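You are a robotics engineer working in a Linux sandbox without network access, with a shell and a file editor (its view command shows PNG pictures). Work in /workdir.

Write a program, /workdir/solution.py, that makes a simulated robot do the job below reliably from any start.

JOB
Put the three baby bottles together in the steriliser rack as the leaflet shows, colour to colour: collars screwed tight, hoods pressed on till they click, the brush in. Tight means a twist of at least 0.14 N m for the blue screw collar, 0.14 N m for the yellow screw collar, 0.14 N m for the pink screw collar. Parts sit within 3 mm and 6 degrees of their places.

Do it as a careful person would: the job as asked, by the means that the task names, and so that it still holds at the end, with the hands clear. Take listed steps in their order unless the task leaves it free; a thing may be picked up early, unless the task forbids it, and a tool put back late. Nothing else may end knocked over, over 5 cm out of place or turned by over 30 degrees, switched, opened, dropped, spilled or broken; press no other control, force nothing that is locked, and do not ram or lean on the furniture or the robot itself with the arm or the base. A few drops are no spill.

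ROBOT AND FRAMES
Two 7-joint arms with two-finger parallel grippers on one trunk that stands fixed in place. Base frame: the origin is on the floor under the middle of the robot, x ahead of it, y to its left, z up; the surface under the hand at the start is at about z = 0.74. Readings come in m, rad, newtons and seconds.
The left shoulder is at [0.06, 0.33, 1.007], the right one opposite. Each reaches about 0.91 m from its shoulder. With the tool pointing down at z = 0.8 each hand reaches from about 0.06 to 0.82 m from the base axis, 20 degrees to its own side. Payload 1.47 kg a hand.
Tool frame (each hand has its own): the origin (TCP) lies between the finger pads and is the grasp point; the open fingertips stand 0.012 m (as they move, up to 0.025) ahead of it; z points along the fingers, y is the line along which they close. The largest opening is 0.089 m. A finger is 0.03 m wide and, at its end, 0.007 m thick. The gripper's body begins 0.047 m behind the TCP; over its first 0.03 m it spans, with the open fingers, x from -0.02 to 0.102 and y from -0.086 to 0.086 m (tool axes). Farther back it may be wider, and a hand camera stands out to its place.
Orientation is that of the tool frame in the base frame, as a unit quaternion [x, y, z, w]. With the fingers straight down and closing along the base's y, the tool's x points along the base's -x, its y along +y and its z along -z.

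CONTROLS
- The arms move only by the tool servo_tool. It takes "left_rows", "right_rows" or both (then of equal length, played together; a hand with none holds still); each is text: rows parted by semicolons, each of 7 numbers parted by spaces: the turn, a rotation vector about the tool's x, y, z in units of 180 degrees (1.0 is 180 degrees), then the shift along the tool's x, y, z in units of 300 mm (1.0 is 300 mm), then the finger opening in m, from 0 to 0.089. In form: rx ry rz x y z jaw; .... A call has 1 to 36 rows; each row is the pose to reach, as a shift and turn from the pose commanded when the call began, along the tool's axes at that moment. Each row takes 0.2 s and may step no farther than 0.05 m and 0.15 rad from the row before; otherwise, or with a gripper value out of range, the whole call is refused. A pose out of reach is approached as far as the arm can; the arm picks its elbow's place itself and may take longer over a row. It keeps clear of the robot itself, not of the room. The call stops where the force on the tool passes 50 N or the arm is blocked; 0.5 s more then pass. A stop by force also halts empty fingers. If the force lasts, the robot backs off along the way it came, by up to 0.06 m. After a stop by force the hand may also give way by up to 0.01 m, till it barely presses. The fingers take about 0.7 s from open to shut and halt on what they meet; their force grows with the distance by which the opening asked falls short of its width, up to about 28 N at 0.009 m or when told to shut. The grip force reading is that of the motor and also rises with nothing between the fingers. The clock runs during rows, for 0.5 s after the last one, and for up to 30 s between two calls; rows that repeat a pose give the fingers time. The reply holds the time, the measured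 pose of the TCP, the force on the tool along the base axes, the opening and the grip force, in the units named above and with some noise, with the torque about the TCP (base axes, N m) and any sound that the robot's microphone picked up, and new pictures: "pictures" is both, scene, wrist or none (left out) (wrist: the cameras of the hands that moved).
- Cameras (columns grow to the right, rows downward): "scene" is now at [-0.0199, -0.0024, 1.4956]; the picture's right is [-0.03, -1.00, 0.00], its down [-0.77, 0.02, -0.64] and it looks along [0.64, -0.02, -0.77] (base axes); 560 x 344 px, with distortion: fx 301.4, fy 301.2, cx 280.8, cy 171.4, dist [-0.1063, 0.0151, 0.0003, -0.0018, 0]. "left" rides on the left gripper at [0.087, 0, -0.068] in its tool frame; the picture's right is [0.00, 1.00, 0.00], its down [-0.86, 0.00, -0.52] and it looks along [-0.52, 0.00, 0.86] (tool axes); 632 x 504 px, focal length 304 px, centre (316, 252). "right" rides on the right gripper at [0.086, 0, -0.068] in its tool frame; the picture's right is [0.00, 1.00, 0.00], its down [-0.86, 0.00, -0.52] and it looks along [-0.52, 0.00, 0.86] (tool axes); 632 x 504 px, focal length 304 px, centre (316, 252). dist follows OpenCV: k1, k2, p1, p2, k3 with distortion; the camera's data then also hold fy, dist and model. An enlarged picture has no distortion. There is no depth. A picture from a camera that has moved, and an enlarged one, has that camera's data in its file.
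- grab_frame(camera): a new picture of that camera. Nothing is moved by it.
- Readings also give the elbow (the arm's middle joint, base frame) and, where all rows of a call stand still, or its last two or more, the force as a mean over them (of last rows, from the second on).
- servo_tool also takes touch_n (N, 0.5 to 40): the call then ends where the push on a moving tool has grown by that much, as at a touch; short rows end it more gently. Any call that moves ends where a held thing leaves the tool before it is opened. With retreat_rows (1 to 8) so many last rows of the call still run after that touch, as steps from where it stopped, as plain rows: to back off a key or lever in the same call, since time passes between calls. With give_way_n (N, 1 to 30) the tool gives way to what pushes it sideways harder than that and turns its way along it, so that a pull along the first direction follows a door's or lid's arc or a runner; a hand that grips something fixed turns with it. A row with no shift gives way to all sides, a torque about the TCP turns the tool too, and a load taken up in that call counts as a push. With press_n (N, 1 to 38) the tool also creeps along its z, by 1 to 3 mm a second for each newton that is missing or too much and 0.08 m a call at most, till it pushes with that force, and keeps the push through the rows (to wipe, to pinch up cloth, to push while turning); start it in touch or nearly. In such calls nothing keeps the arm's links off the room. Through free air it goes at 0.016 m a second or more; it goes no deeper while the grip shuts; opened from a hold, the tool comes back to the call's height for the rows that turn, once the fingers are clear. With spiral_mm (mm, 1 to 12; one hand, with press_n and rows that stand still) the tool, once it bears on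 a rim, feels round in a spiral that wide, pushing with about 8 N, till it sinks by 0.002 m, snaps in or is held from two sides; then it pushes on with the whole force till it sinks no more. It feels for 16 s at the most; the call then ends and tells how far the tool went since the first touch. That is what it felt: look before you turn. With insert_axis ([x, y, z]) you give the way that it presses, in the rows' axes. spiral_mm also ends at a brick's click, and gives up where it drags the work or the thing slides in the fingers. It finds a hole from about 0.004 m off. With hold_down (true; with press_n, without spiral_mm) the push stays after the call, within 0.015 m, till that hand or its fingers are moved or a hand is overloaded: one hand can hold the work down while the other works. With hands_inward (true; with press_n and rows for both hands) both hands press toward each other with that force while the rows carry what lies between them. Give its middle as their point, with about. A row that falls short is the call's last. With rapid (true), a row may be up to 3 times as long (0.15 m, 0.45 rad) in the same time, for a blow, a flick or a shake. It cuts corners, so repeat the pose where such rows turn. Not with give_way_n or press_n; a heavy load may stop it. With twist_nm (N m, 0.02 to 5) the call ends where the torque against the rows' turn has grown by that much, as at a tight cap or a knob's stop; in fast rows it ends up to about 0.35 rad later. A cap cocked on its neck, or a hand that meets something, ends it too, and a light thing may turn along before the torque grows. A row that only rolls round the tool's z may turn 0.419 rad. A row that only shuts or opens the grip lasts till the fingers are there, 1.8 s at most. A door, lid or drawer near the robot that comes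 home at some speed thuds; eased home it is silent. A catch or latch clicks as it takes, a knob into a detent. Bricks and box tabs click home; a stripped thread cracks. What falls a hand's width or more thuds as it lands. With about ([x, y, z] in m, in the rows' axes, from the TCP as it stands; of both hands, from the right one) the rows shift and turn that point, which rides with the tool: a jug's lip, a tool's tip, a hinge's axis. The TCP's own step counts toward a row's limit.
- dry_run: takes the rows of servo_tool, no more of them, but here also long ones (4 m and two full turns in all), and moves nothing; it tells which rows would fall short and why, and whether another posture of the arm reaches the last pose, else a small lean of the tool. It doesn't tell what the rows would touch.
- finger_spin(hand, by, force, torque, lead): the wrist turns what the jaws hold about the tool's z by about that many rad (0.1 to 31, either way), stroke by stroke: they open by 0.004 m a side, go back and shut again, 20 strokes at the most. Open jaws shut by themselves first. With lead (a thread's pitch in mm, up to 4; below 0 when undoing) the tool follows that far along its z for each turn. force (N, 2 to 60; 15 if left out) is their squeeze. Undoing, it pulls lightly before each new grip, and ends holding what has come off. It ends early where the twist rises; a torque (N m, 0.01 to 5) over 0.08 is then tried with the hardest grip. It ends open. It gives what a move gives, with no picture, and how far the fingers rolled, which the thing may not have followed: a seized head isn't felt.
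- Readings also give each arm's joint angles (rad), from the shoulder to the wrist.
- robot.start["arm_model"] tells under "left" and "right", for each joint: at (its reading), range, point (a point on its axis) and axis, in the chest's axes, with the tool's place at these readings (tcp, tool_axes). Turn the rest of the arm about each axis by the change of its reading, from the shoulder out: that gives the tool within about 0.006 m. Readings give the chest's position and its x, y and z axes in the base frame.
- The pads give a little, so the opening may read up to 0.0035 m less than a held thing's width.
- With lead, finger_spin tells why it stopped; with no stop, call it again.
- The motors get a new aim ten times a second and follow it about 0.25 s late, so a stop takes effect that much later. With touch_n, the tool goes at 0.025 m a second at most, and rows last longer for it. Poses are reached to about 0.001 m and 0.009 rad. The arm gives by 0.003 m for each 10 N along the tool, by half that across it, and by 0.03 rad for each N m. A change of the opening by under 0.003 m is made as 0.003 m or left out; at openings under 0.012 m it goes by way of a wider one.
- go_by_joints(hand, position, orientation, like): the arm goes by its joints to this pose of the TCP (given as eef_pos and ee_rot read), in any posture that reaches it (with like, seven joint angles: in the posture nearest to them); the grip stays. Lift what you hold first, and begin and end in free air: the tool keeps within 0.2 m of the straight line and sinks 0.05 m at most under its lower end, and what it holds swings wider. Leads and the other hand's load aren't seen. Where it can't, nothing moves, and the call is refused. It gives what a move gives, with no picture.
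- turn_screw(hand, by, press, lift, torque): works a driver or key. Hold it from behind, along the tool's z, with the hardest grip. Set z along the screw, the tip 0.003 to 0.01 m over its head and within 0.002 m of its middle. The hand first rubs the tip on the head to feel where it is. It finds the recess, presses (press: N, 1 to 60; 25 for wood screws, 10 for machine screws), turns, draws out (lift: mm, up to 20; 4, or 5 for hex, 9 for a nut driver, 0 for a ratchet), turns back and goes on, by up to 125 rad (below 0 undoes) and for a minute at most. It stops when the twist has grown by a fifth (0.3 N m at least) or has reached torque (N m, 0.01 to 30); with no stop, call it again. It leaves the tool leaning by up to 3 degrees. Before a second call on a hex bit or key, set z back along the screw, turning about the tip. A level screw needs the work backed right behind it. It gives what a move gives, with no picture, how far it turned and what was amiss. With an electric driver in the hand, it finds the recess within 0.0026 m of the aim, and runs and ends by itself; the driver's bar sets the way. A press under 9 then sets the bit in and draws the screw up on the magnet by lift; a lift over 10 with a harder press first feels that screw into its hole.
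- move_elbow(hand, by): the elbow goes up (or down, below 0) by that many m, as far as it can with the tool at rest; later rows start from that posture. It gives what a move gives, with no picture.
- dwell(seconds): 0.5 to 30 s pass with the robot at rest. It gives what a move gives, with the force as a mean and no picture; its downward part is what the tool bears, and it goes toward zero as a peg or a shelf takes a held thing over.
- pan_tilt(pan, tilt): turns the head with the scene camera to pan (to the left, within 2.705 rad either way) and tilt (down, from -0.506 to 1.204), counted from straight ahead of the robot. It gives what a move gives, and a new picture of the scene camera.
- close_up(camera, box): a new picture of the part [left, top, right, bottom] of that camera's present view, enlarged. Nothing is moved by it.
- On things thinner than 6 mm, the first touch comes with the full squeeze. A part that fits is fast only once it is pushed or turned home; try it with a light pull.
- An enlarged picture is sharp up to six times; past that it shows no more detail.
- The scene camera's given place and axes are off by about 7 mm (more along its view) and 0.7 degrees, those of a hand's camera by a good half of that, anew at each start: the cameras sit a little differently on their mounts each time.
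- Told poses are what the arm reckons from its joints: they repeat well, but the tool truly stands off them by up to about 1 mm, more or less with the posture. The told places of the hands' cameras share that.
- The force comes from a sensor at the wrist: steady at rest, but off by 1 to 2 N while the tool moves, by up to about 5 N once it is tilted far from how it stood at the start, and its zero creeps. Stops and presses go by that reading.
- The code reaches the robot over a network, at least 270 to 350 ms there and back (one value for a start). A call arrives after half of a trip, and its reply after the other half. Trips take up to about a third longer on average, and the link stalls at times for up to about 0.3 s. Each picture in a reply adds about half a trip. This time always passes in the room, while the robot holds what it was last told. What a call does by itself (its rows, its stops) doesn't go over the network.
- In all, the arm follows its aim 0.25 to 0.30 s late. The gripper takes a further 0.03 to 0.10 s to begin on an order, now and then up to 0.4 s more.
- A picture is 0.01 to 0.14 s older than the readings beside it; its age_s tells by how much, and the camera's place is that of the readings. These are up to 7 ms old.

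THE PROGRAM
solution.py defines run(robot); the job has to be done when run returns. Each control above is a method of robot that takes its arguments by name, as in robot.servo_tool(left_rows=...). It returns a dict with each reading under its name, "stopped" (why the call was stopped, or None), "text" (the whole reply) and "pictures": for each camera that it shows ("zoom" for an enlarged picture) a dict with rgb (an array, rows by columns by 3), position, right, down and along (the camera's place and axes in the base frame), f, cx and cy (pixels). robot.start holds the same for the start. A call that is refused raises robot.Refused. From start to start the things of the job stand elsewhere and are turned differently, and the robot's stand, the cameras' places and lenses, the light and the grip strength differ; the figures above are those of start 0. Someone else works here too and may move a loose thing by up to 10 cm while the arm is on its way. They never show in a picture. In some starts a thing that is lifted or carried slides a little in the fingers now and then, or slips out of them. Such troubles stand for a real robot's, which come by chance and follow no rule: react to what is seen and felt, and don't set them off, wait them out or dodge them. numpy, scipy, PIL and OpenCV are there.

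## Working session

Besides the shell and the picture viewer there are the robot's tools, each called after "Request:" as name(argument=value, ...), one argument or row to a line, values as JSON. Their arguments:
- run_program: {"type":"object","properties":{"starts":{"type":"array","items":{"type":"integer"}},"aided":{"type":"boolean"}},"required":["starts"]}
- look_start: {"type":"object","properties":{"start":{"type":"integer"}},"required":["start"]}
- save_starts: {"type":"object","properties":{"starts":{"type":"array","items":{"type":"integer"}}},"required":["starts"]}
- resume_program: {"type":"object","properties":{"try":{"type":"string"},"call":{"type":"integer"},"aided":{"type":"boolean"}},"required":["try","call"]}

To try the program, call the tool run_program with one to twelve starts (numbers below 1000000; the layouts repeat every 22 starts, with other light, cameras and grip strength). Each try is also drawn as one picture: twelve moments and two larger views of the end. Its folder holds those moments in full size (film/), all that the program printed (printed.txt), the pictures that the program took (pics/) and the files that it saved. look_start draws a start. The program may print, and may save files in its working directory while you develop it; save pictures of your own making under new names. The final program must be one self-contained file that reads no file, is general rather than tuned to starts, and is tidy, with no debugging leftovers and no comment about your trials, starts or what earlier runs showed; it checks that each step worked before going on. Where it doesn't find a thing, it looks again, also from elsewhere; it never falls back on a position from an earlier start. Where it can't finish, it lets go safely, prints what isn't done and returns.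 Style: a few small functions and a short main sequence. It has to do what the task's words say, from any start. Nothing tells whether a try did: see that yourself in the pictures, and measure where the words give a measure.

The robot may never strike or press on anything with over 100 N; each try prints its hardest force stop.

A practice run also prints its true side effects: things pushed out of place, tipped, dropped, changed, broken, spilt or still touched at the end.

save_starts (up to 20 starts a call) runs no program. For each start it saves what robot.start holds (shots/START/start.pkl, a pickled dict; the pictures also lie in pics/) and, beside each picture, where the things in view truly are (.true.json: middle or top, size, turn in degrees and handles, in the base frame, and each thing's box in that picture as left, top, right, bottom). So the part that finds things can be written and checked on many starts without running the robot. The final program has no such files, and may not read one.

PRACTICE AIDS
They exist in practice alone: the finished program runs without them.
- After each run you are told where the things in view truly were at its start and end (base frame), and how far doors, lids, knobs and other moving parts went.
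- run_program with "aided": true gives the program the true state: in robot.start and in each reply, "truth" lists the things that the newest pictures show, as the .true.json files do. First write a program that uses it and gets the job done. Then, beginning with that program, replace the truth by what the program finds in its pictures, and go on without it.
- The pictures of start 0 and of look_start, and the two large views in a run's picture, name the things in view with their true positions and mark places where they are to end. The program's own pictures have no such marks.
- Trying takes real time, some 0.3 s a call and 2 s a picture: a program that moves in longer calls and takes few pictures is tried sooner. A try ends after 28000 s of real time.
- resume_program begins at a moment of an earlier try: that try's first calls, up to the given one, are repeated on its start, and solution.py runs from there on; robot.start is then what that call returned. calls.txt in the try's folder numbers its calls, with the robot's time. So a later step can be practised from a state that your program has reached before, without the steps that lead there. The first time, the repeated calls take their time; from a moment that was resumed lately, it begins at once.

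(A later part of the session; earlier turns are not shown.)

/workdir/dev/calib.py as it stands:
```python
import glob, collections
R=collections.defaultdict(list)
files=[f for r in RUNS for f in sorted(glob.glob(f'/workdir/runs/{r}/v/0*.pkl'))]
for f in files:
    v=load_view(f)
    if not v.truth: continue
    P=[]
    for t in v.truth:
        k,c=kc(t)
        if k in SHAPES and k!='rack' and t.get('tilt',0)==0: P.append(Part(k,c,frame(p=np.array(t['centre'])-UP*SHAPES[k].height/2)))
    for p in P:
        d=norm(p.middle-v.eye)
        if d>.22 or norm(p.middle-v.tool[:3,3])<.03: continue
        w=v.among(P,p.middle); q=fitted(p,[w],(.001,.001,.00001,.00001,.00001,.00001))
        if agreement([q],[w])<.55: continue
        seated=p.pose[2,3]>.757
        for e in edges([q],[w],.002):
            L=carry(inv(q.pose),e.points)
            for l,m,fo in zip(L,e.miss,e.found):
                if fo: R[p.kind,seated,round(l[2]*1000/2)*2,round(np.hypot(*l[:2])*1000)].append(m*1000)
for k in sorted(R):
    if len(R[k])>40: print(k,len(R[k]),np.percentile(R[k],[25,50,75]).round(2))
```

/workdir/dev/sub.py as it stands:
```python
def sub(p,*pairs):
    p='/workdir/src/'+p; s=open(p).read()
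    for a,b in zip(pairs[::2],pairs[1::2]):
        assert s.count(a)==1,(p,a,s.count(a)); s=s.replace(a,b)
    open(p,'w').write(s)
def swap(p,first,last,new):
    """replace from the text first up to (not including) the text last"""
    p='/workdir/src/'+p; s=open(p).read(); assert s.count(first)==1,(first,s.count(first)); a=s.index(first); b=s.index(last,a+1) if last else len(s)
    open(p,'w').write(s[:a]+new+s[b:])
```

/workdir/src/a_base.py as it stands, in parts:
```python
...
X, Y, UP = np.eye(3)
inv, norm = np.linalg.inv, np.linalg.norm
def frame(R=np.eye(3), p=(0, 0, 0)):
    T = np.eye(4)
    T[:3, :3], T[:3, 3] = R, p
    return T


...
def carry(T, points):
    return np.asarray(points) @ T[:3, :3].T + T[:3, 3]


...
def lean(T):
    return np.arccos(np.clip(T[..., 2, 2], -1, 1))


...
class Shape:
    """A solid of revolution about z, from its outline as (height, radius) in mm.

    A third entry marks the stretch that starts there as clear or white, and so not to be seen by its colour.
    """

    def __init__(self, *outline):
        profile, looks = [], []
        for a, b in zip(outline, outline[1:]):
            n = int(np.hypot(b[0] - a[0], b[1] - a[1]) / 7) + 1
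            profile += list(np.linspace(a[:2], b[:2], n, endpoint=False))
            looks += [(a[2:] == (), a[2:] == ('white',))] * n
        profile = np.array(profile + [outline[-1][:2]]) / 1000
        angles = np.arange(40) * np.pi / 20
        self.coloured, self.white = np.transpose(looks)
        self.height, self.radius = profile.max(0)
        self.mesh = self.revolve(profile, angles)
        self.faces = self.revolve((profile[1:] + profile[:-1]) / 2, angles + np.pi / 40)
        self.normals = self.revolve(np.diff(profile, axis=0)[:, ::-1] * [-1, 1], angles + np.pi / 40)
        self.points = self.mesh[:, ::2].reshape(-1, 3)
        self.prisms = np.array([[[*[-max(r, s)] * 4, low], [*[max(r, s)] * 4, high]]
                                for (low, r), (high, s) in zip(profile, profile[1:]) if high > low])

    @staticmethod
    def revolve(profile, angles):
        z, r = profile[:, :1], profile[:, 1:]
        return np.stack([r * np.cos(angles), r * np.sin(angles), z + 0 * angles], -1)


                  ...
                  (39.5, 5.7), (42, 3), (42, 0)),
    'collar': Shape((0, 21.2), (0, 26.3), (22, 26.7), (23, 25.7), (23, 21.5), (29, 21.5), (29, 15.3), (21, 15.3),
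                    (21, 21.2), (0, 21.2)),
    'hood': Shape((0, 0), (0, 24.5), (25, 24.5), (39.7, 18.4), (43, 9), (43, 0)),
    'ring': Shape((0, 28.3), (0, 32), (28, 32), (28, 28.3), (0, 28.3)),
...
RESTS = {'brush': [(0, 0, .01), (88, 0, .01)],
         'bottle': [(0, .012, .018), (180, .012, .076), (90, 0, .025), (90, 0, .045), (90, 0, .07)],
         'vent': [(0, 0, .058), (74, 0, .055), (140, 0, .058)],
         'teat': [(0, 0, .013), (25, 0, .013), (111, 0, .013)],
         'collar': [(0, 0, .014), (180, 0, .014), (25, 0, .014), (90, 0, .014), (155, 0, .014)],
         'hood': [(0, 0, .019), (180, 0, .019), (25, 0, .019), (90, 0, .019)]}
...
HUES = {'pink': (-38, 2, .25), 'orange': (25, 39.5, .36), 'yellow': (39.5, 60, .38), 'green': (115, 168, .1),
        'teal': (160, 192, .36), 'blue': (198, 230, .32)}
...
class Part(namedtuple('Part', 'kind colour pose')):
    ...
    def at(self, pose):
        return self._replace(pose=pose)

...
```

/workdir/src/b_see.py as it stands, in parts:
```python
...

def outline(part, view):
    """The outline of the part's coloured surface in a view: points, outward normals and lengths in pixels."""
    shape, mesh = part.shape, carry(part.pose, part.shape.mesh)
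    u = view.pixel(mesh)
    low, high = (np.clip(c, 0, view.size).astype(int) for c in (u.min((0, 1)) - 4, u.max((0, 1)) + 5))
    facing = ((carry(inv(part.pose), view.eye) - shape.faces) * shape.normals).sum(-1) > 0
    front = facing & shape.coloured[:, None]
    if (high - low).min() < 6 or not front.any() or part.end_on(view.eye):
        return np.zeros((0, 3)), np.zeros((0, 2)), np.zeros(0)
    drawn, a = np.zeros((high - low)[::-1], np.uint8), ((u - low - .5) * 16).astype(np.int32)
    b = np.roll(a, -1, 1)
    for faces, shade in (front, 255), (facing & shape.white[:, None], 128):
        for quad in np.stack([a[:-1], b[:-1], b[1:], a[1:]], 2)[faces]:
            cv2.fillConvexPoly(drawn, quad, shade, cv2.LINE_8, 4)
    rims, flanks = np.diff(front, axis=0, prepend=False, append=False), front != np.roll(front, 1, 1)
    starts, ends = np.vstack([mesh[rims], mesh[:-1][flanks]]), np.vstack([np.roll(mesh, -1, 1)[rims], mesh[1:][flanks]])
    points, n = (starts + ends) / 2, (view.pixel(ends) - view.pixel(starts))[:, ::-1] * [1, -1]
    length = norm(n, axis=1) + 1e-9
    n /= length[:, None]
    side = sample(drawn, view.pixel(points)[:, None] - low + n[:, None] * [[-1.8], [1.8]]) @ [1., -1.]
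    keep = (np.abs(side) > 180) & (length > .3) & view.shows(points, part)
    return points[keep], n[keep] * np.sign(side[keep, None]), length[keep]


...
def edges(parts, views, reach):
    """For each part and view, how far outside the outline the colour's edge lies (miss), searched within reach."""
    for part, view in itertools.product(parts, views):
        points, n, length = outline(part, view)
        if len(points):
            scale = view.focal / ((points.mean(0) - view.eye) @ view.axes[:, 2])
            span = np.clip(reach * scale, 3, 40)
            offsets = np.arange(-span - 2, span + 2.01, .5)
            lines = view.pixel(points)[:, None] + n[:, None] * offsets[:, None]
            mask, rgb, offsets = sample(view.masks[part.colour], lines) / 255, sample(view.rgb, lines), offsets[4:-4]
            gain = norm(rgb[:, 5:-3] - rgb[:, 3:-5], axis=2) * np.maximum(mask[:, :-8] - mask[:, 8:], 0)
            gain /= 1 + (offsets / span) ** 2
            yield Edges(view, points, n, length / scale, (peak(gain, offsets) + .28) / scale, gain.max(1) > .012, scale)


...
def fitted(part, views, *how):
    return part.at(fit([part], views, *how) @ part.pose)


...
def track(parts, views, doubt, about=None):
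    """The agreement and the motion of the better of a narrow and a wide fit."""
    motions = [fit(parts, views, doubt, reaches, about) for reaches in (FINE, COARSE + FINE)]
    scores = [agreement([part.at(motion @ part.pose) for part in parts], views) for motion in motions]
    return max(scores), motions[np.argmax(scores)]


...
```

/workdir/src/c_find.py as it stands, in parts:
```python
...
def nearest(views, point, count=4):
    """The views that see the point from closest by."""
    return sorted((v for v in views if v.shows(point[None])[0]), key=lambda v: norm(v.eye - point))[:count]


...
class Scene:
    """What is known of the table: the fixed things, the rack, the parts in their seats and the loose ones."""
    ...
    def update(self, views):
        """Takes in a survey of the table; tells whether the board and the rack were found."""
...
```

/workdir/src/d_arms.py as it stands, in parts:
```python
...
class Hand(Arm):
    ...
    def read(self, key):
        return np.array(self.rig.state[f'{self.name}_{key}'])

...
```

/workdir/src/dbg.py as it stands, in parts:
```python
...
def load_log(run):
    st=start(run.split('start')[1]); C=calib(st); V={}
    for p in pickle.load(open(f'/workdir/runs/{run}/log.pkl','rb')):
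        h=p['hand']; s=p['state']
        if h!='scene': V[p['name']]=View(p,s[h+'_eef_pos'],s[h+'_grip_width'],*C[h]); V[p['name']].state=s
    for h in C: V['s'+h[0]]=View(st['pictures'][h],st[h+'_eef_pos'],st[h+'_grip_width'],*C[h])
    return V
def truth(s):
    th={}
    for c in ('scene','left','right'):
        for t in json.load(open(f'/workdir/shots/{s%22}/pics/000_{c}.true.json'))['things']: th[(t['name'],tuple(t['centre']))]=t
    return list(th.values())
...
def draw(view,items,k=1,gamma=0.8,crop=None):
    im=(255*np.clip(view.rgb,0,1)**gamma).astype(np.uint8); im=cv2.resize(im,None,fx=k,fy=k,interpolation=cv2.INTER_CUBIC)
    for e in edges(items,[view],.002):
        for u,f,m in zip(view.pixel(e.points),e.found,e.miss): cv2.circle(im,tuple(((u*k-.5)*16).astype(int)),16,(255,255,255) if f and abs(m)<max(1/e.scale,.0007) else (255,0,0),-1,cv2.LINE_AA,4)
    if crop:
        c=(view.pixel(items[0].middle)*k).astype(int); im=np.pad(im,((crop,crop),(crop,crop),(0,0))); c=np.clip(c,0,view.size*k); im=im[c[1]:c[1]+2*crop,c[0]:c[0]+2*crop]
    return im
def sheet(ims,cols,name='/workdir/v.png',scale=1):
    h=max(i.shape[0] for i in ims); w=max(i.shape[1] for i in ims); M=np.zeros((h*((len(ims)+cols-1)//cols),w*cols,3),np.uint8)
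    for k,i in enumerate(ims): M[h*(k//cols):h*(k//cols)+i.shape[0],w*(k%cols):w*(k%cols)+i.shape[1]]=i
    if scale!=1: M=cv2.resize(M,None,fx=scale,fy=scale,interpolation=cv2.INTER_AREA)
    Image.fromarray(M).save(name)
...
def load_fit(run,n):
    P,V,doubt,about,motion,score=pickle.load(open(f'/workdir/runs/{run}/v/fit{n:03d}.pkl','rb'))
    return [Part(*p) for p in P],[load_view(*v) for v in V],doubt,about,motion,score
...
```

```bash
cd /workdir; sed -i 's/(29, 21.5), (29, 15.3), (21, 15.3),/(29, 21.5), (29, 16.3), (21, 16.3),/; s/Shape((0, 21.2), (0, 26.3)/Shape((0, 21.6), (0, 26.3)/; s/(21, 21.2), (0, 21.2))/(21, 21.6), (0, 21.6))/' src/a_base.py; ./tr 033_start7 316 345 190 | sed -E 's/q=\[[^]]*\]//'; ./tr 033_start7 370 384 190 | sed -E 's/q=\[[^]]*\]//'; ./fits 033_start7 326 390
```

```text
#316 t=961.7 {l1} p=[0.5433,0.1989,0.8879] F=[-0.8,-0.8,-0.2] M=[0.13,-0.13,0.0] w=0.0619 g=0.0  
#317 t=965.1 {l13} p=[0.5431,0.1992,0.8884] F=[-0.5,-0.9,-0.1] M=[0.14,-0.08,0.0] w=0.0619 g=0.0  
#318 t=966.9 {l1} p=[0.5433,0.1985,0.8885] F=[-0.6,-0.8,2.3] M=[0.12,-0.05,0.0] w=0.0529 g=28.0  
#319 t=970.5 {l15,twist_nm: 0.08} p=[0.5432,0.1987,0.888] F=[0.1,-0.2,0.5] M=[0.12,-0.08,-0.1] w=0.0529 g=28.3  stopped in row 10 (left hand): the to
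#320 t=971.5 {l1} p=[0.5432,0.1985,0.888] F=[-0.3,-1.1,-0.1] M=[0.14,-0.07,0.13] w=0.0529 g=28.7  
#321 t=972.6 {l1} p=[0.5432,0.1985,0.8879] F=[-0.6,-1.6,-0.2] M=[0.13,-0.08,0.16] w=0.0529 g=27.6  
#322 t=973.6 {l1} p=[0.5432,0.1984,0.8879] F=[-0.5,-1.6,-0.2] M=[0.14,-0.06,0.19] w=0.0529 g=27.4  
#323 t=974.7 {l1} p=[0.5431,0.1982,0.8879] F=[-0.6,-1.2,0.0] M=[0.14,-0.1,0.24] w=0.0529 g=27.6  
#324 t=975.9 {l1} p=[0.5431,0.1981,0.8879] F=[-0.5,-0.9,-0.1] M=[0.14,-0.09,0.0] w=0.0626 g=0.1  
#325 t=978.2 {pic,l7} p=[0.5427,0.1984,1.0078] F=[-0.5,-0.9,-0.1] M=[0.15,-0.08,0.0] w=0.0626 g=0.0  
#326 t=982.5 {l14} p=[0.2994,0.5133,1.0605] F=[-0.6,-0.8,-0.1] M=[0.13,-0.1,0.0] w=0.0626 g=0.1  
#327 t=983.8 {r1} p=[0.5373,0.2024,0.8232] F=[1.4,3.5,-1.3] M=[-0.28,-0.05,-0.49] w=0.0644 g=0.0  
#328 t=986.0 {pic,r7} p=[0.4757,0.2391,0.8979] F=[1.5,3.4,-1.4] M=[-0.3,-0.06,-0.47] w=0.0644 g=0.0  
    == hood yellow #328 t=986.0 real=271
#329 t=995.8 {pic,r33} p=[0.5812,-0.2929,0.9049] F=[0.7,0.8,-0.7] M=[-0.11,0.06,-0.02] w=0.0583 g=0.1  
#330 t=1000.1 {pic,r3,touch_n: 6} p=[0.5929,-0.292,0.8309] F=[0.7,0.9,-1.0] M=[-0.12,0.04,-0.03] w=0.0583 g=0.0  
#331 t=1003.0 {r2,touch_n: 6} p=[0.6052,-0.2916,0.7873] F=[0.8,0.7,-0.9] M=[-0.1,0.05,-0.02] w=0.0583 g=0.0  
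#332 t=1004.7 {r1} p=[0.6053,-0.2917,0.7877] F=[0.7,0.7,-0.7] M=[-0.07,0.05,-0.02] w=0.0461 g=27.2  
#333 t=1006.4 {pic,r4} p=[0.6052,-0.292,0.8374] F=[0.5,0.8,-0.9] M=[-0.1,0.02,-0.03] w=0.0461 g=26.7  
#334 t=1011.5 {pic,r19} p=[0.521,0.0839,1.034] F=[1.6,0.6,-1.7] M=[0.01,0.08,0.05] w=0.0461 g=27.0  
#335 t=1016.6 {pic,r3,touch_n: 6} p=[0.5361,0.0997,0.9653] F=[1.6,0.6,-1.5] M=[0.01,0.08,0.05] w=0.0461 g=27.0  
#336 t=1019.7 {r1,touch_n: 6} p=[0.5381,0.1011,0.9645] F=[1.5,0.6,-1.6] M=[0.01,0.05,0.04] w=0.0461 g=26.8  
#337 t=1023.9 {r12,touch_n: 6} p=[0.5392,0.1005,0.9247] F=[1.5,-1.8,2.6] M=[-0.13,-0.06,0.03] w=0.0497 g=27.9  stopped in row 11 (right hand): the forc
#338 t=1025.7 {r5} p=[0.5379,0.102,0.9648] F=[1.4,0.5,-1.7] M=[0.02,0.05,0.03] w=0.0493 g=26.9  
#339 t=1028.0 {pic,r7} p=[0.5211,0.0839,1.0333] F=[1.5,0.6,-1.5] M=[0.0,0.07,0.06] w=0.0493 g=28.0  
#340 t=1033.4 {pic,r3,touch_n: 6} p=[0.535,0.0984,0.9581] F=[1.6,0.8,-1.6] M=[0.01,0.06,0.04] w=0.0493 g=28.1  
#341 t=1036.6 {r1,touch_n: 6} p=[0.5364,0.0988,0.9582] F=[1.7,0.7,-1.6] M=[0.02,0.07,0.05] w=0.0493 g=28.2  
#342 t=1039.8 {r12,touch_n: 6} p=[0.5396,0.0974,0.925] F=[2.1,0.5,-1.7] M=[0.03,0.11,0.07] w=0.0493 g=27.6  stopped in row 7 (right hand): the force o
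#343 t=1041.4 {r4} p=[0.5401,0.0975,0.9586] F=[1.7,0.6,-1.7] M=[0.03,0.05,0.06] w=0.0493 g=27.3  
#344 t=1043.8 {pic,r7} p=[0.5183,0.0802,1.0254] F=[1.6,0.5,-1.8] M=[0.05,0.05,0.06] w=0.0493 g=28.0  
#345 t=1048.8 {pic,r3,touch_n: 6} p=[0.5355,0.0986,0.9585] F=[1.8,0.7,-1.4] M=[-0.01,0.08,0.06] w=0.0493 g=27.3  
#370 t=1127.4 {pic,l8,r8} p=[0.4207,0.3994,1.0301] F=[-0.4,-0.4,-0.2] M=[0.07,-0.08,0.02] w=0.0889 g=0.0  p=[0.4194,-0.2,1.0289] F=[0.5,0.4,-0.6] M=[
    == hood pink #370 t=1127.4 real=451
#371 t=1137.9 {l9} p=[0.3004,0.5136,1.0607] F=[-0.5,-0.4,-0.3] M=[0.08,-0.09,0.01] w=0.0889 g=0.2  
#372 t=1143.9 {pic,r24} p=[0.426,0.1808,0.8949] F=[0.6,0.3,-0.6] M=[-0.05,0.05,0.0] w=0.0583 g=0.0  
#373 t=1148.6 {pic,r4,touch_n: 6} p=[0.4165,0.1793,0.8114] F=[1.3,0.9,-1.4] M=[-0.07,0.02,-0.03] w=0.0583 g=0.0  
#374 t=1152.0 {r3,touch_n: 6} p=[0.437,0.1886,0.7764] F=[0.7,0.4,-0.8] M=[-0.05,0.04,0.0] w=0.0583 g=0.0  
#375 t=1153.8 {r1} p=[0.4369,0.1885,0.7769] F=[0.5,0.0,-0.6] M=[-0.02,0.03,0.01] w=0.0464 g=26.1  
#376 t=1155.4 {pic,r4} p=[0.437,0.1886,0.8267] F=[0.7,0.3,-1.0] M=[-0.03,0.03,0.01] w=0.0464 g=25.7  
#377 t=1161.0 {pic,r21} p=[0.5396,0.0073,1.0355] F=[0.4,0.2,-0.6] M=[-0.03,0.02,0.02] w=0.0464 g=25.7  
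#378 t=1166.0 {pic,r3,touch_n: 6} p=[0.5416,0.0112,0.9605] F=[0.4,0.3,-0.4] M=[-0.04,0.02,0.01] w=0.0464 g=26.1  
#379 t=1168.8 {r1,touch_n: 6} p=[0.5415,0.0112,0.9605] F=[0.4,0.2,-0.5] M=[-0.03,0.01,0.01] w=0.0464 g=26.8  
#380 t=1173.4 {r12,touch_n: 6} p=[0.5429,0.0117,0.9162] F=[0.6,0.1,-0.3] M=[-0.04,0.05,0.0] w=0.05 g=27.8  stopped in row 12 (right hand): the force o
#381 t=1174.7 {r1} p=[0.5427,0.0116,0.9161] F=[0.4,0.2,-0.5] M=[-0.02,0.03,0.01] w=0.0601 g=0.1  
#382 t=1176.9 {pic,r7} p=[0.5362,0.0009,1.0356] F=[0.3,0.1,-0.6] M=[0.0,0.01,0.02] w=0.0601 g=0.1  
    TROUBLE the part does not sit in its place
#383 t=1181.0 {r14} p=[0.2983,-0.3051,1.0598] F=[0.0,0.3,-0.1] M=[-0.04,-0.02,0.01] w=0.0601 g=0.1  
328 == hood yellow #328 t=986.0 real=271
328 way right cost=0.6 w=0.049 slant=15 tilt=15 p=[0.6031 -0.2929 0.7873] q=[0.11 0.4 -0.03 2.19 -0.02 0.29 0.09]
329 fit7 yellow hood n=1 was=0.40 score=0.56 d=[0.9 0.6 0. ] rot=0.0 err=[-0.7 1.6 0.6] tilt 0.0/0
330 fit8 yellow hood n=2 was=0.52 score=0.52 d=[0.3 -0.2 0. ] rot=0.0 err=[-0.4 1.5 0.6] tilt 0.0/0
333 fit9 held yellow hood n=1 was=0.33 score=0.46 d=[-0.1 0.3 -1.2] rot=0.1 err=[-1.6 -0.5 -1. ] tilt 0.2/2
333 fit10 held yellow hood n=1 was=0.33 score=0.64 d=[-2.7 0.5 -2. ] rot=15.7 err=[-4.3 -0.4 -1.8] tilt 15.8/2
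333 way right cost=0.3 w=0.049 slant=31 tilt=31 p=[0.538 0.1008 0.9204] q=[0.72 0.33 0.02 1.98 0.09 0.29 -0.13]
334 fit11 held yellow hood n=1 was=0.67 score=0.66 d=[0.1 0.2 0.3] rot=0.1 err=[-2.2 -1.7 -2.1] tilt 0.1/16
334 fit12 held yellow hood n=1 was=0.67 score=0.69 d=[0.2 0.3 0.9] rot=1.6 err=[-2.1 -1.6 -1.5] tilt 1.7/16
334 fit13 pink collar n=1 was=0.70 score=0.73 d=[-1.9 -0.1 0.6] rot=0.0 err=[-1.2 1. 0.6] tilt 0.0/0
335 fit14 held yellow hood n=1 was=0.68 score=0.71 d=[0.2 0.3 0.1] rot=0.2 err=[-2. -1.8 -3. ] tilt 0.2/16
335 fit15 held yellow hood n=1 was=0.68 score=0.72 d=[0.3 0.3 0.6] rot=1.5 err=[-1.9 -1.8 -2.5] tilt 1.5/16
335 fit16 pink collar n=2 was=0.61 score=0.65 d=[1.2 0.1 0.5] rot=0.0 err=[-0. 1. 0.5] tilt 0.0/0
339 fit17 held yellow hood n=1 was=0.38 score=0.66 d=[1.5 1.5 4.1] rot=0.1 err=[-0.5 -0.1 1.2] tilt 0.2/6
339 fit18 held yellow hood n=1 was=0.38 score=0.78 d=[1.6 2. 5.9] rot=3.6 err=[-0.3 0.3 3. ] tilt 3.7/6
339 fit19 pink collar n=1 was=0.71 score=0.82 d=[-1.9 0.3 0.2] rot=0.0 err=[-1.9 0.3 0.2] tilt 0.0/0
340 fit20 held yellow hood n=1 was=0.76 score=0.77 d=[-0.1 -0. -0.2] rot=0.1 err=[-0.1 0.3 2.2] tilt 0.4/10
340 fit21 held yellow hood n=1 was=0.76 score=0.76 d=[-0. 0. 0.1] rot=0.2 err=[-0. 0.3 2.4] tilt 0.2/10
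340 fit22 pink collar n=2 was=0.71 score=0.71 d=[1.8 -0.1 0.1] rot=0.0 err=[-0.1 0.2 0.1] tilt 0.0/0
344 fit23 held yellow hood n=1 was=0.78 score=0.78 d=[0. 0. -0.2] rot=0.1 err=[-0.8 0. 2.3] tilt 0.1/9
344 fit24 held yellow hood n=1 was=0.78 score=0.78 d=[0.1 0.1 -0.3] rot=0.9 err=[-0.7 0. 2.1] tilt 0.7/9
344 fit25 pink collar n=1 was=0.76 score=0.79 d=[-1.9 0. 0.2] rot=0.0 err=[-2. 0.2 0.2] tilt 0.0/0
345 fit26 held yellow hood n=1 was=0.78 score=0.78 d=[0. 0.1 -0.1] rot=0.1 err=[-0.6 0.4 2.5] tilt 0.1/9
345 fit27 held yellow hood n=1 was=0.78 score=0.79 d=[0.1 0.1 -0. ] rot=0.6 err=[-0.5 0.5 2.5] tilt 0.5/9
345 fit28 pink collar n=2 was=0.68 score=0.71 d=[1.9 -0.1 0.6] rot=0.0 err=[-0.1 0.1 0.6] tilt 0.0/0
349 fit29 held yellow hood n=1 was=0.80 score=0.80 d=[0. 0. -0.] rot=0.1 err=[-0.7 -0.2 2.5] tilt 0.2/9
349 fit30 held yellow hood n=1 was=0.80 score=0.80 d=[0.1 0.1 -0.1] rot=0.8 err=[-0.6 -0.2 2.4] tilt 0.6/9
349 fit31 pink collar n=1 was=0.77 score=0.80 d=[-1. 0.2 0.3] rot=0.0 err=[-1.1 0.3 0.3] tilt 0.0/0
350 fit32 held yellow hood n=1 was=0.78 score=0.78 d=[0.1 -0. -0. ] rot=0.1 err=[-0.1 -0.4 2.1] tilt 0.2/9
350 fit33 held yellow hood n=1 was=0.78 score=0.78 d=[0.1 0. -0.1] rot=0.6 err=[-0.1 -0.3 2.1] tilt 0.3/9
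350 fit34 pink collar n=2 was=0.71 score=0.73 d=[0.9 -0.1 0.2] rot=0.0 err=[-0.2 0.2 0.2] tilt 0.0/0
354 fit35 held yellow hood n=1 was=0.81 score=0.81 d=[0. 0. -0.1] rot=0.1 err=[-0.2 -0. 2.2] tilt 0.2/8
354 fit36 held yellow hood n=1 was=0.81 score=0.80 d=[0. 0.1 -0.2] rot=0.7 err=[-0.2 0. 2.1] tilt 0.4/8
354 fit37 pink collar n=1 was=0.80 score=0.80 d=[-1.6 -0.1 0.2] rot=0.0 err=[-1.8 0.1 0.2] tilt 0.0/0
355 fit38 held yellow hood n=1 was=0.78 score=0.78 d=[0. -0. -0.2] rot=0.1 err=[-0.6 -0.1 1.9] tilt 0.2/8
355 fit39 held yellow hood n=1 was=0.78 score=0.78 d=[0. -0. -0.3] rot=0.8 err=[-0.6 -0.1 1.8] tilt 0.6/8
355 fit40 pink collar n=2 was=0.68 score=0.71 d=[1.6 0. 0.4] rot=0.0 err=[-0.2 0.1 0.4] tilt 0.0/0
358 TROUBLE the yellow hood does not go in
370 fit41 pink collar n=3 was=0.51 score=0.65 d=[-0.5 -0.6 1.1] rot=3.4 err=[-0.1 0.2 1.1] tilt 3.4/0
370 fit42 pink collar n=3 was=0.51 score=0.65 d=[-0.7 -0.4 1.8] rot=6.2 err=[-0.3 0.5 1.8] tilt 6.3/0
370 fit43 yellow collar n=1 was=0.50 score=0.77 d=[0.6 -0.3 1.6] rot=3.2 err=[-0.2 0.6 1.6] tilt 3.2/0
370 fit44 yellow collar n=1 was=0.50 score=0.78 d=[0.7 -0.6 2.2] rot=4.0 err=[-0.1 0.3 2.2] tilt 4.0/0
370 fit45 blue collar n=4 was=0.46 score=0.73 d=[1.5 -0.7 2. ] rot=0.8 err=[-0.5 0.1 2. ] tilt 0.8/0
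370 fit46 blue collar n=4 was=0.46 score=0.74 d=[1.5 -0.7 2.1] rot=1.5 err=[-0.5 0.1 2.1] tilt 1.5/0
370 == hood pink #370 t=1127.4 real=451
370 way right cost=0.8 w=0.049 slant=15 tilt=12 p=[0.4406 0.1892 0.7765] q=[0.87 0.7 0.1 1.67 -0.25 0.6 -1.37]
372 fit47 pink hood n=1 was=0.24 score=0.54 d=[-0.7 -1.4 -4.1] rot=18.1 err=[-1.3 -0.5 -3.1] tilt 39.8/21
373 fit48 pink hood n=2 was=0.37 score=0.53 d=[-0.6 0.4 3.3] rot=15.4 err=[-1.9 -0.1 0.3] tilt 24.4/21
376 fit49 held pink hood n=1 was=0.21 score=0.58 d=[3.9 -1.9 -2.9] rot=5.9 err=[2.5 -0.8 -1.4] tilt 19.6/21
376 fit50 held pink hood n=1 was=0.21 score=0.58 d=[3.9 -1.9 -2.9] rot=5.9 err=[2.5 -0.8 -1.4] tilt 19.6/21
376 way right cost=0.1 w=0.049 slant=9 tilt=9 p=[0.5423 0.0116 0.9163] q=[0.59 0.34 0.01 1.79 0.05 0.86 -0.33]
377 fit51 held pink hood n=1 was=0.48 score=0.49 d=[-0.3 -0.4 0.3] rot=0.1 err=[-1.6 -1.9 -2.5] tilt 0.3/2
377 fit52 held pink hood n=1 was=0.48 score=0.57 d=[-0.6 -0.7 0. ] rot=11.1 err=[-1.9 -2.2 -2.8] tilt 11.3/2
377 fit53 pink collar n=1 was=0.51 score=0.67 d=[-0.7 -0.4 1.8] rot=0.0 err=[-0.3 0.4 1.8] tilt 0.0/0
378 fit54 held pink hood n=1 was=0.47 score=0.48 d=[-0.1 -0.2 -0.3] rot=0.1 err=[-1.7 -2.1 -2.8] tilt 0.2/2
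378 fit55 held pink hood n=1 was=0.47 score=0.57 d=[-0.1 -0.2 -0.3] rot=8.8 err=[-1.7 -2.1 -2.8] tilt 8.8/2
378 fit56 pink collar n=2 was=0.57 score=0.63 d=[0.4 -0.1 1.8] rot=0.0 err=[0. 0.3 1.8] tilt 0.0/0
382 fit57 pink hood n=1 was=0.32 score=0.42 d=[0.7 -0.3 -0.8] rot=1.5 err=[-0.2 0. -0.8] tilt 1.5/0
382 fit58 pink hood n=1 was=0.32 score=0.62 d=[0.8 -2.2 -5.3] rot=16.7 err=[-0.2 -1.9 -5.3] tilt 17.0/0
382 TROUBLE the part does not sit in its place
```

```bash
cd /workdir; src/py <<'E'
ims=[]
for n in (7,8,9,57,48,17):
    P,V,doubt,about,motion,score=load_fit('033_start7',n); v=V[-1]
    t=min((t for t in v.truth if t['name'].endswith('hood')),key=lambda t:norm(P[0].middle-t['centre']))
    p=P[0].at(frame(p=np.array(t['centre'])-UP*.0215)); p=fitted(p,[v],(.001,.001,.00001,.00001,.00001,.00001))
    ims.append(draw(v,[p],k=3,gamma=.7,crop=270)); print(t)
sheet(ims,3)
E
```

```text
{'name': 'yellow bottle hood', 'centre': [0.609, -0.294, 0.773], 'size': [0.049, 0.049, 0.043], 'yaw': 117.0, 'tilt': 0, 'foot_top_z': [0.752, 0.795]}
{'name': 'yellow bottle hood', 'centre': [0.609, -0.294, 0.773], 'size': [0.049, 0.049, 0.043], 'yaw': 117.0, 'tilt': 0, 'foot_top_z': [0.752, 0.795]}
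{'name': 'yellow bottle hood', 'centre': [0.61, -0.292, 0.823], 'size': [0.049, 0.049, 0.043], 'yaw': 117.0, 'tilt': 2, 'foot_top_z': [0.801, 0.846]}
{'name': 'pink bottle hood', 'centre': [0.542, 0.009, 0.905], 'size': [0.049, 0.049, 0.043], 'yaw': -79.0, 'tilt': 0, 'foot_top_z': [0.884, 0.927]}
{'name': 'pink bottle hood', 'centre': [0.441, 0.19, 0.769], 'size': [0.049, 0.049, 0.043], 'yaw': -1.0, 'tilt': 21, 'foot_top_z': [0.74, 0.797]}
{'name': 'yellow bottle hood', 'centre': [0.527, 0.089, 1.021], 'size': [0.049, 0.049, 0.043], 'yaw': 159.0, 'tilt': 6, 'foot_top_z': [0.997, 1.046]}
```

View /workdir/v.png

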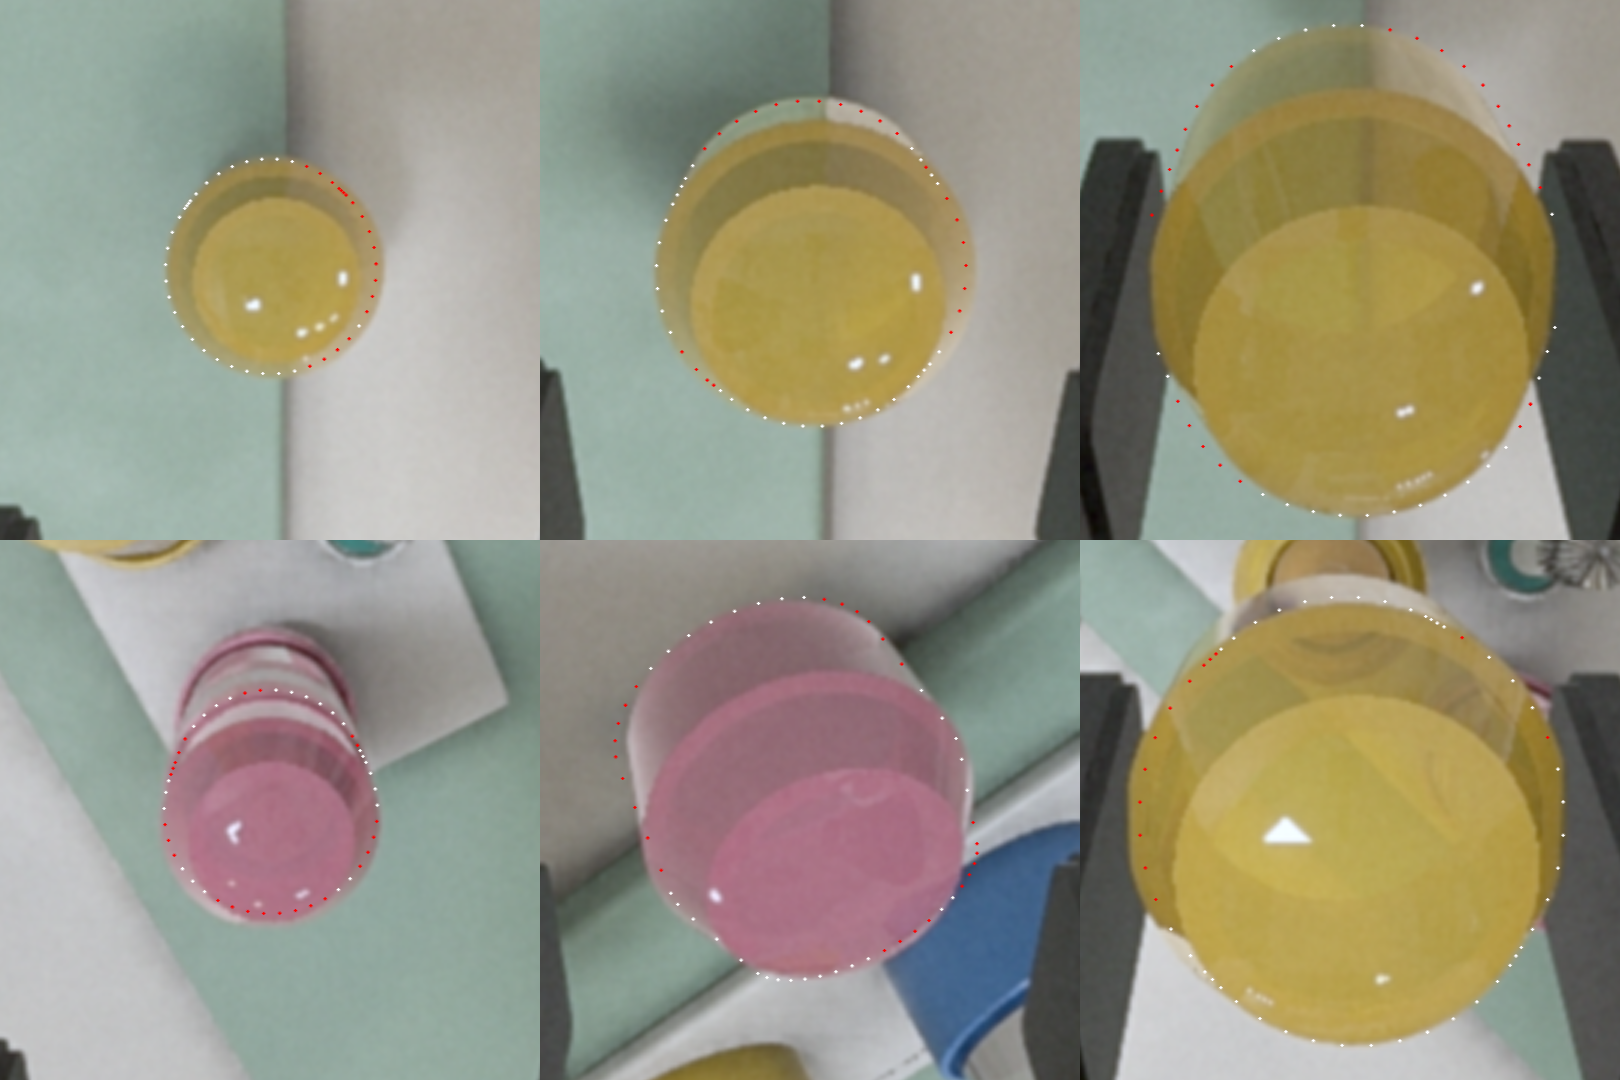

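```bash
cd /workdir; cp -r src /tmp/src_before_hood; python3 - <<'E'
exec(open('/workdir/dev/sub.py').read())
sub('a_base.py','''    A third entry marks the stretch that starts there as clear or white, and so not to be seen by its colour.
    """

    def __init__(self, *outline):
        profile, looks = [], []
''','''    A third entry marks the stretch that starts there as clear or white, and so not to be seen by its colour.
    A translucent solid has tints: the places in the outline from which on its colour is deeper.
    """

    def __init__(self, *outline, tints=()):
        self.layers = [self] + [Shape((outline[i][0], 0), *outline[i:]) for i in tints]
        profile, looks = [], []
''',"(43, 9), (43, 0)),","(43, 9), (43, 0), tints=(2, 3)),")
sub('b_see.py','''def outline(part, view):
    """The outline of the part's coloured surface in a view: points, outward normals and lengths in pixels."""
    shape, mesh = part.shape, carry(part.pose, part.shape.mesh)
''','''def outline(part, shape, view):
    """The outline of a layer of the part's coloured surface in a view: points, outward normals and lengths in pixels."""
    mesh = carry(part.pose, shape.mesh)
''','''        points, n, length = outline(part, view)
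''','''        points, n, length = map(np.concatenate, zip(*(outline(part, layer, view) for layer in part.shape.layers)))
''','''            gain = norm(rgb[:, 5:-3] - rgb[:, 3:-5], axis=2) * np.maximum(mask[:, :-8] - mask[:, 8:], 0)
''','''            if len(part.shape.layers) > 1:
                tint = rgb @ np.cos(np.radians(np.mean(HUES[part.colour][:2]) - np.array([0, 120, 240])))
                gain = np.maximum(tint[:, 3:-5] - tint[:, 5:-3], 0) * (tint[:, :-8] > 0)
            else:
                gain = norm(rgb[:, 5:-3] - rgb[:, 3:-5], axis=2) * np.maximum(mask[:, :-8] - mask[:, 8:], 0)
''')
E
src/py <<'E'
ims=[]
for n in (7,8,9,57,48,17):
    P,V,doubt,about,motion,score=load_fit('033_start7',n); v=V[-1]
    t=min((t for t in v.truth if t['name'].endswith('hood')),key=lambda t:norm(P[0].middle-t['centre']))
    p=P[0].at(frame(p=np.array(t['centre'])-UP*.0215))
    if n==9: p=p.at(v.tool@np.diag([1,.94,1,1])@inv(v.tool)@p.pose)
    s,m=track([p],[v],(.001,.001,.001,.2,.2,.2)); p=p.at(m@p.pose)
    ims.append(draw(v,[p],k=3,gamma=.7,crop=270)); print(n,round(s,2),(p.middle-t['centre'])*1000,np.degrees(lean(p.pose)),t['tilt'])
sheet(ims,3)
E
```

```text
7 0.86 [0.09   0.7653 6.2498] 0.4974279678378909 0
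8 0.8 [0.3591 1.2197 1.412 ] 2.0823052999994176 0
9 0.85 [-0.6948  0.0194  0.3832] 2.0920536192841834 2
57 0.72 [-1.2033  1.492   3.4091] 2.9799259451458844 0
48 0.84 [-0.8498 -0.499  -0.0187] 20.258411267902208 21
17 0.74 [-0.4654  0.2584  2.4142] 3.248610926248584 6
```

View /workdir/v.png

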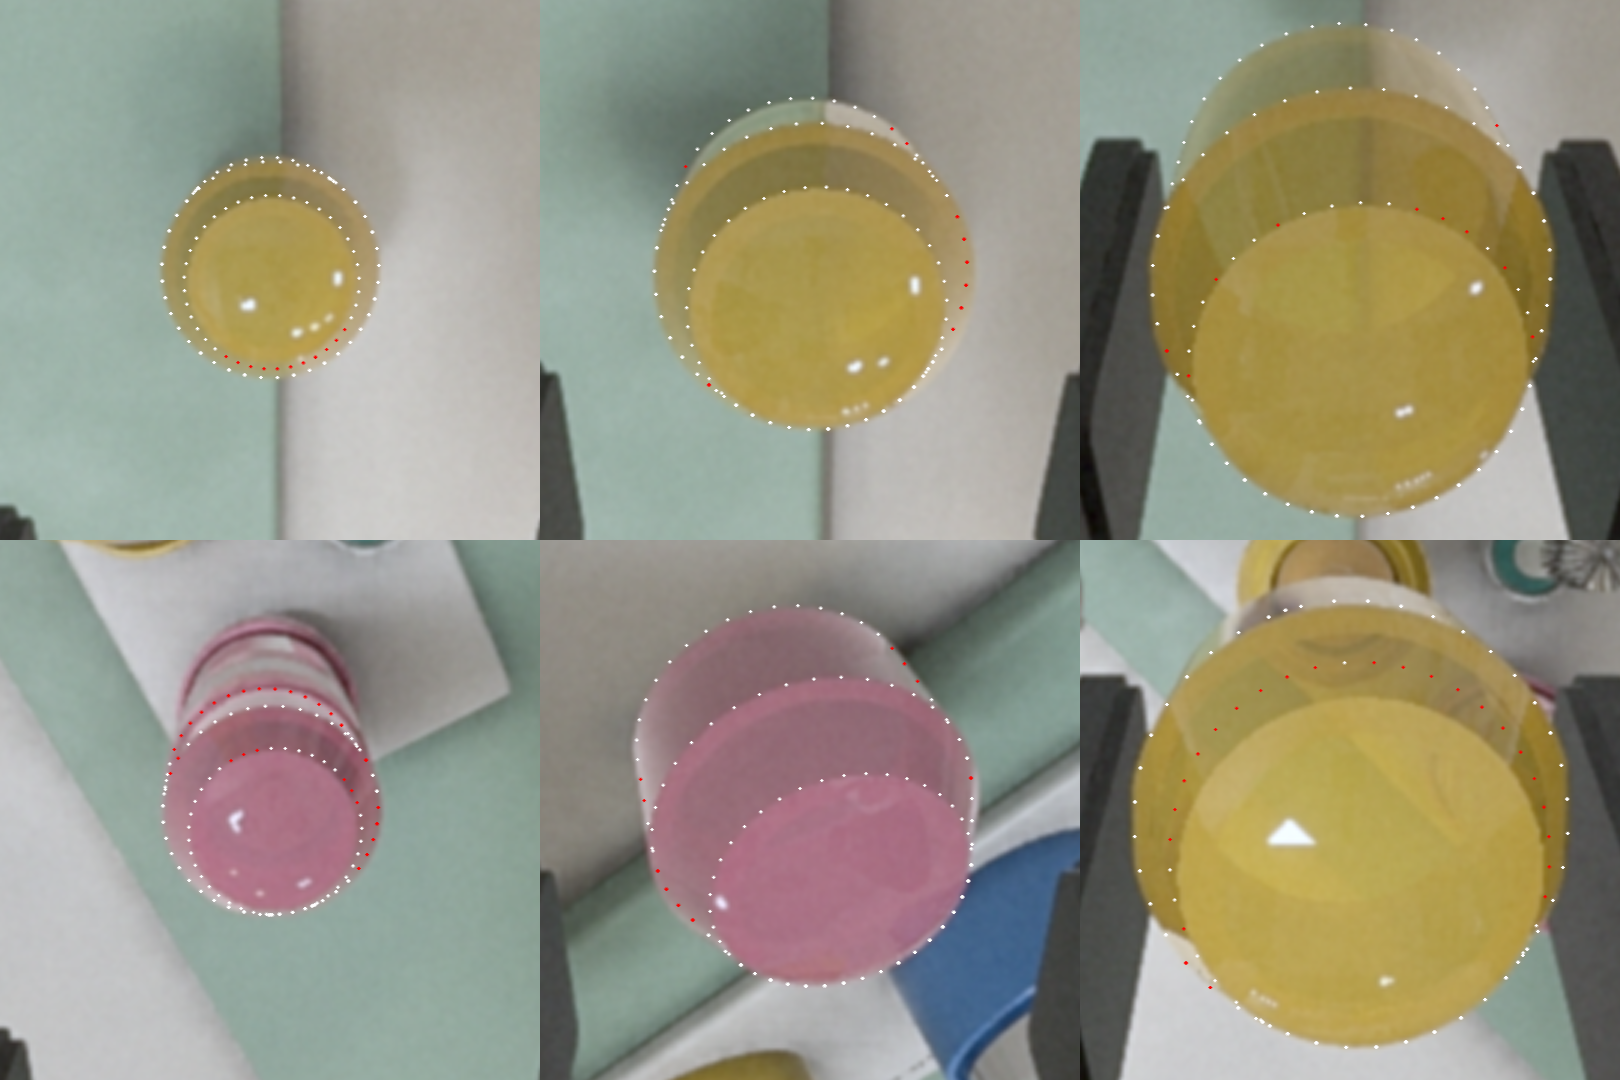

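```bash
cd /workdir; sed -i 's/if agreement(\[q\],\[w\])<.55: continue/if agreement([q],[w])<.5: continue/; s/if d>.22 or/if d>globals().get("DM",.22) or/; s/len(R\[k\])>40/len(R[k])>25/' dev/calib.py; (echo "RUNS=['029_start2','029_start7','033_start7'];DM=.26"; cat dev/calib.py) | src/py | grep "hood\|collar"
```

```text
('collar', np.False_, 0, 22) 109 [-0.57 -0.2   0.  ]
('collar', np.False_, 0, 26) 248 [-0.13  0.04  0.26]
('collar', np.False_, 2, 26) 31 [-0.21  0.02  0.23]
('collar', np.False_, 8, 26) 31 [-0.18  0.09  0.31]
('collar', np.False_, 14, 27) 31 [0.02 0.15 0.29]
('collar', np.False_, 20, 27) 29 [0.09 0.14 0.22]
('collar', np.False_, 22, 16) 33 [0.17 0.51 0.73]
('collar', np.False_, 22, 27) 264 [0.12 0.27 0.43]
('collar', np.False_, 28, 16) 40 [-0.18  0.09  0.38]
('collar', np.False_, 28, 21) 46 [-0.22 -0.05  0.07]
('collar', np.False_, 30, 16) 151 [-0.23 -0.02  0.17]
('collar', np.False_, 30, 21) 93 [-0.15 -0.01  0.21]
('collar', np.True_, 0, 22) 33 [-0.74 -0.4  -0.03]
('collar', np.True_, 0, 26) 861 [-0.41 -0.11  0.08]
('collar', np.True_, 2, 26) 137 [-0.22  0.04  0.22]
('collar', np.True_, 8, 26) 135 [-0.12  0.08  0.19]
('collar', np.True_, 14, 27) 134 [-0.1   0.03  0.19]
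('collar', np.True_, 20, 16) 36 [-0.32 -0.03  0.44]
('collar', np.True_, 20, 27) 130 [-0.11  0.04  0.17]
('collar', np.True_, 22, 16) 143 [-0.28  0.11  0.44]
('collar', np.True_, 22, 26) 39 [0.06 0.28 0.41]
('collar', np.True_, 22, 27) 1170 [0.01 0.12 0.25]
('collar', np.True_, 24, 16) 47 [-0.13  0.16  0.49]
('collar', np.True_, 24, 26) 37 [0.26 0.36 0.47]
('collar', np.True_, 28, 16) 271 [-0.48 -0.21  0.1 ]
('collar', np.True_, 28, 21) 98 [-0.19 -0.01  0.29]
('collar', np.True_, 30, 16) 485 [-0.49 -0.26  0.01]
('collar', np.True_, 30, 21) 263 [-0.25 -0.1   0.12]
('hood', np.False_, 0, 24) 302 [-0.06  0.18  0.39]
('hood', np.False_, 24, 24) 148 [0.2  0.57 0.79]
('hood', np.False_, 26, 24) 470 [0.15 0.5  0.82]
('hood', np.False_, 28, 23) 42 [-0.58  0.25  0.9 ]
('hood', np.False_, 32, 21) 44 [-0.37  0.13  0.41]
('hood', np.False_, 38, 19) 44 [-0.04  0.13  0.29]
('hood', np.False_, 40, 18) 836 [-0.12  0.01  0.09]
('hood', np.True_, 26, 24) 57 [0.3  0.55 0.78]
('hood', np.True_, 40, 18) 44 [-0.05  0.1   0.18]
```

```bash
cd /workdir; sed -i 's/(0, 24.5), (25, 24.5), (39.7/(0, 24.7), (25, 25.1), (39.7/' src/a_base.py; ls -d runs/008*; cat > dev/t_survey.py <<'E'
for s in SS:
    V=load_log(f'008_start{s}'); t0=time.time()
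    sc=Scene(); ok=sc.update(list(V.values())); T=[t for t in truth(s) if kc(t)[0] in RESTS]; out=[]; worst=0
    for t in T:
        k,c=kc(t); P=[p for p in sc.loose if p.kind==k and p.colour==c]
        if not P: out.append(f'MISSING {c} {k}'); continue
        p=min(P,key=lambda p:norm(p.middle-t['centre'])); e=norm(p.middle-t['centre'])*1000; dt=np.degrees(lean(p.pose))-t.get('tilt',0)
        if e>3.5 or abs(dt)>5 or k=='hood' and lean(p.pose)>.01: out.append(f"{c} {k} {e:.1f}mm {np.degrees(lean(p.pose)):.0f}/{t.get('tilt')}")
    sc_=[sc.score(p,nearest(list(V.values()),p.middle)) for p in sc.loose]
    print(s,f'{time.time()-t0:.0f}s',len(sc.loose),len(T),'min score',f'{min(sc_):.2f} {sc.loose[np.argmin(sc_)].name}',out,flush=True)
    pickle.dump((sc.board,sc.rack,sc.leaflet,[tuple(p) for p in sc.loose]),open(f'/workdir/dev/scene{s}.pkl','wb'))
E
(echo "SS=[0,1,2,3,5,10]"; cat dev/t_survey.py) | src/py > /tmp/a.txt 2>&1 & (echo "SS=[12,13,15,18,19,21]"; cat dev/t_survey.py) | src/py > /tmp/b.txt 2>&1; wait; cat /tmp/a.txt /tmp/b.txt
```

```text
runs/008_start0
runs/008_start1
runs/008_start10
runs/008_start12
runs/008_start13
runs/008_start15
runs/008_start18
runs/008_start19
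runs/008_start2
runs/008_start21
runs/008_start3
runs/008_start5
0 27s 16 16 min score 0.60 vent []
1 12s 16 16 min score 0.84 vent []
2 22s 16 16 min score 0.71 pink hood ['yellow hood 0.4mm 24/23', 'pink hood 0.9mm 26/28']
3 17s 16 16 min score 0.62 vent []
5 24s 16 16 min score 0.57 brush ['pink bottle 3.5mm 0/0', 'yellow collar 3.6mm 23/21']
10 17s 16 16 min score 0.76 pink bottle ['pink bottle 3.6mm 90/90']
12 21s 16 16 min score 0.68 yellow hood ['yellow hood 2.1mm 26/26']
13 22s 16 16 min score 0.66 vent ['blue hood 2.1mm 23/22']
15 28s 16 15 min score 0.71 teat ['blue hood 1.1mm 28/27', 'yellow hood 0.9mm 23/23']
18 26s 16 16 min score 0.48 blue bottle ['blue bottle 14.6mm 0/0', 'blue collar 4.4mm 0/0']
19 26s 16 16 min score 0.71 blue bottle ['blue hood 1.3mm 180/180']
21 14s 16 16 min score 0.70 vent []
```

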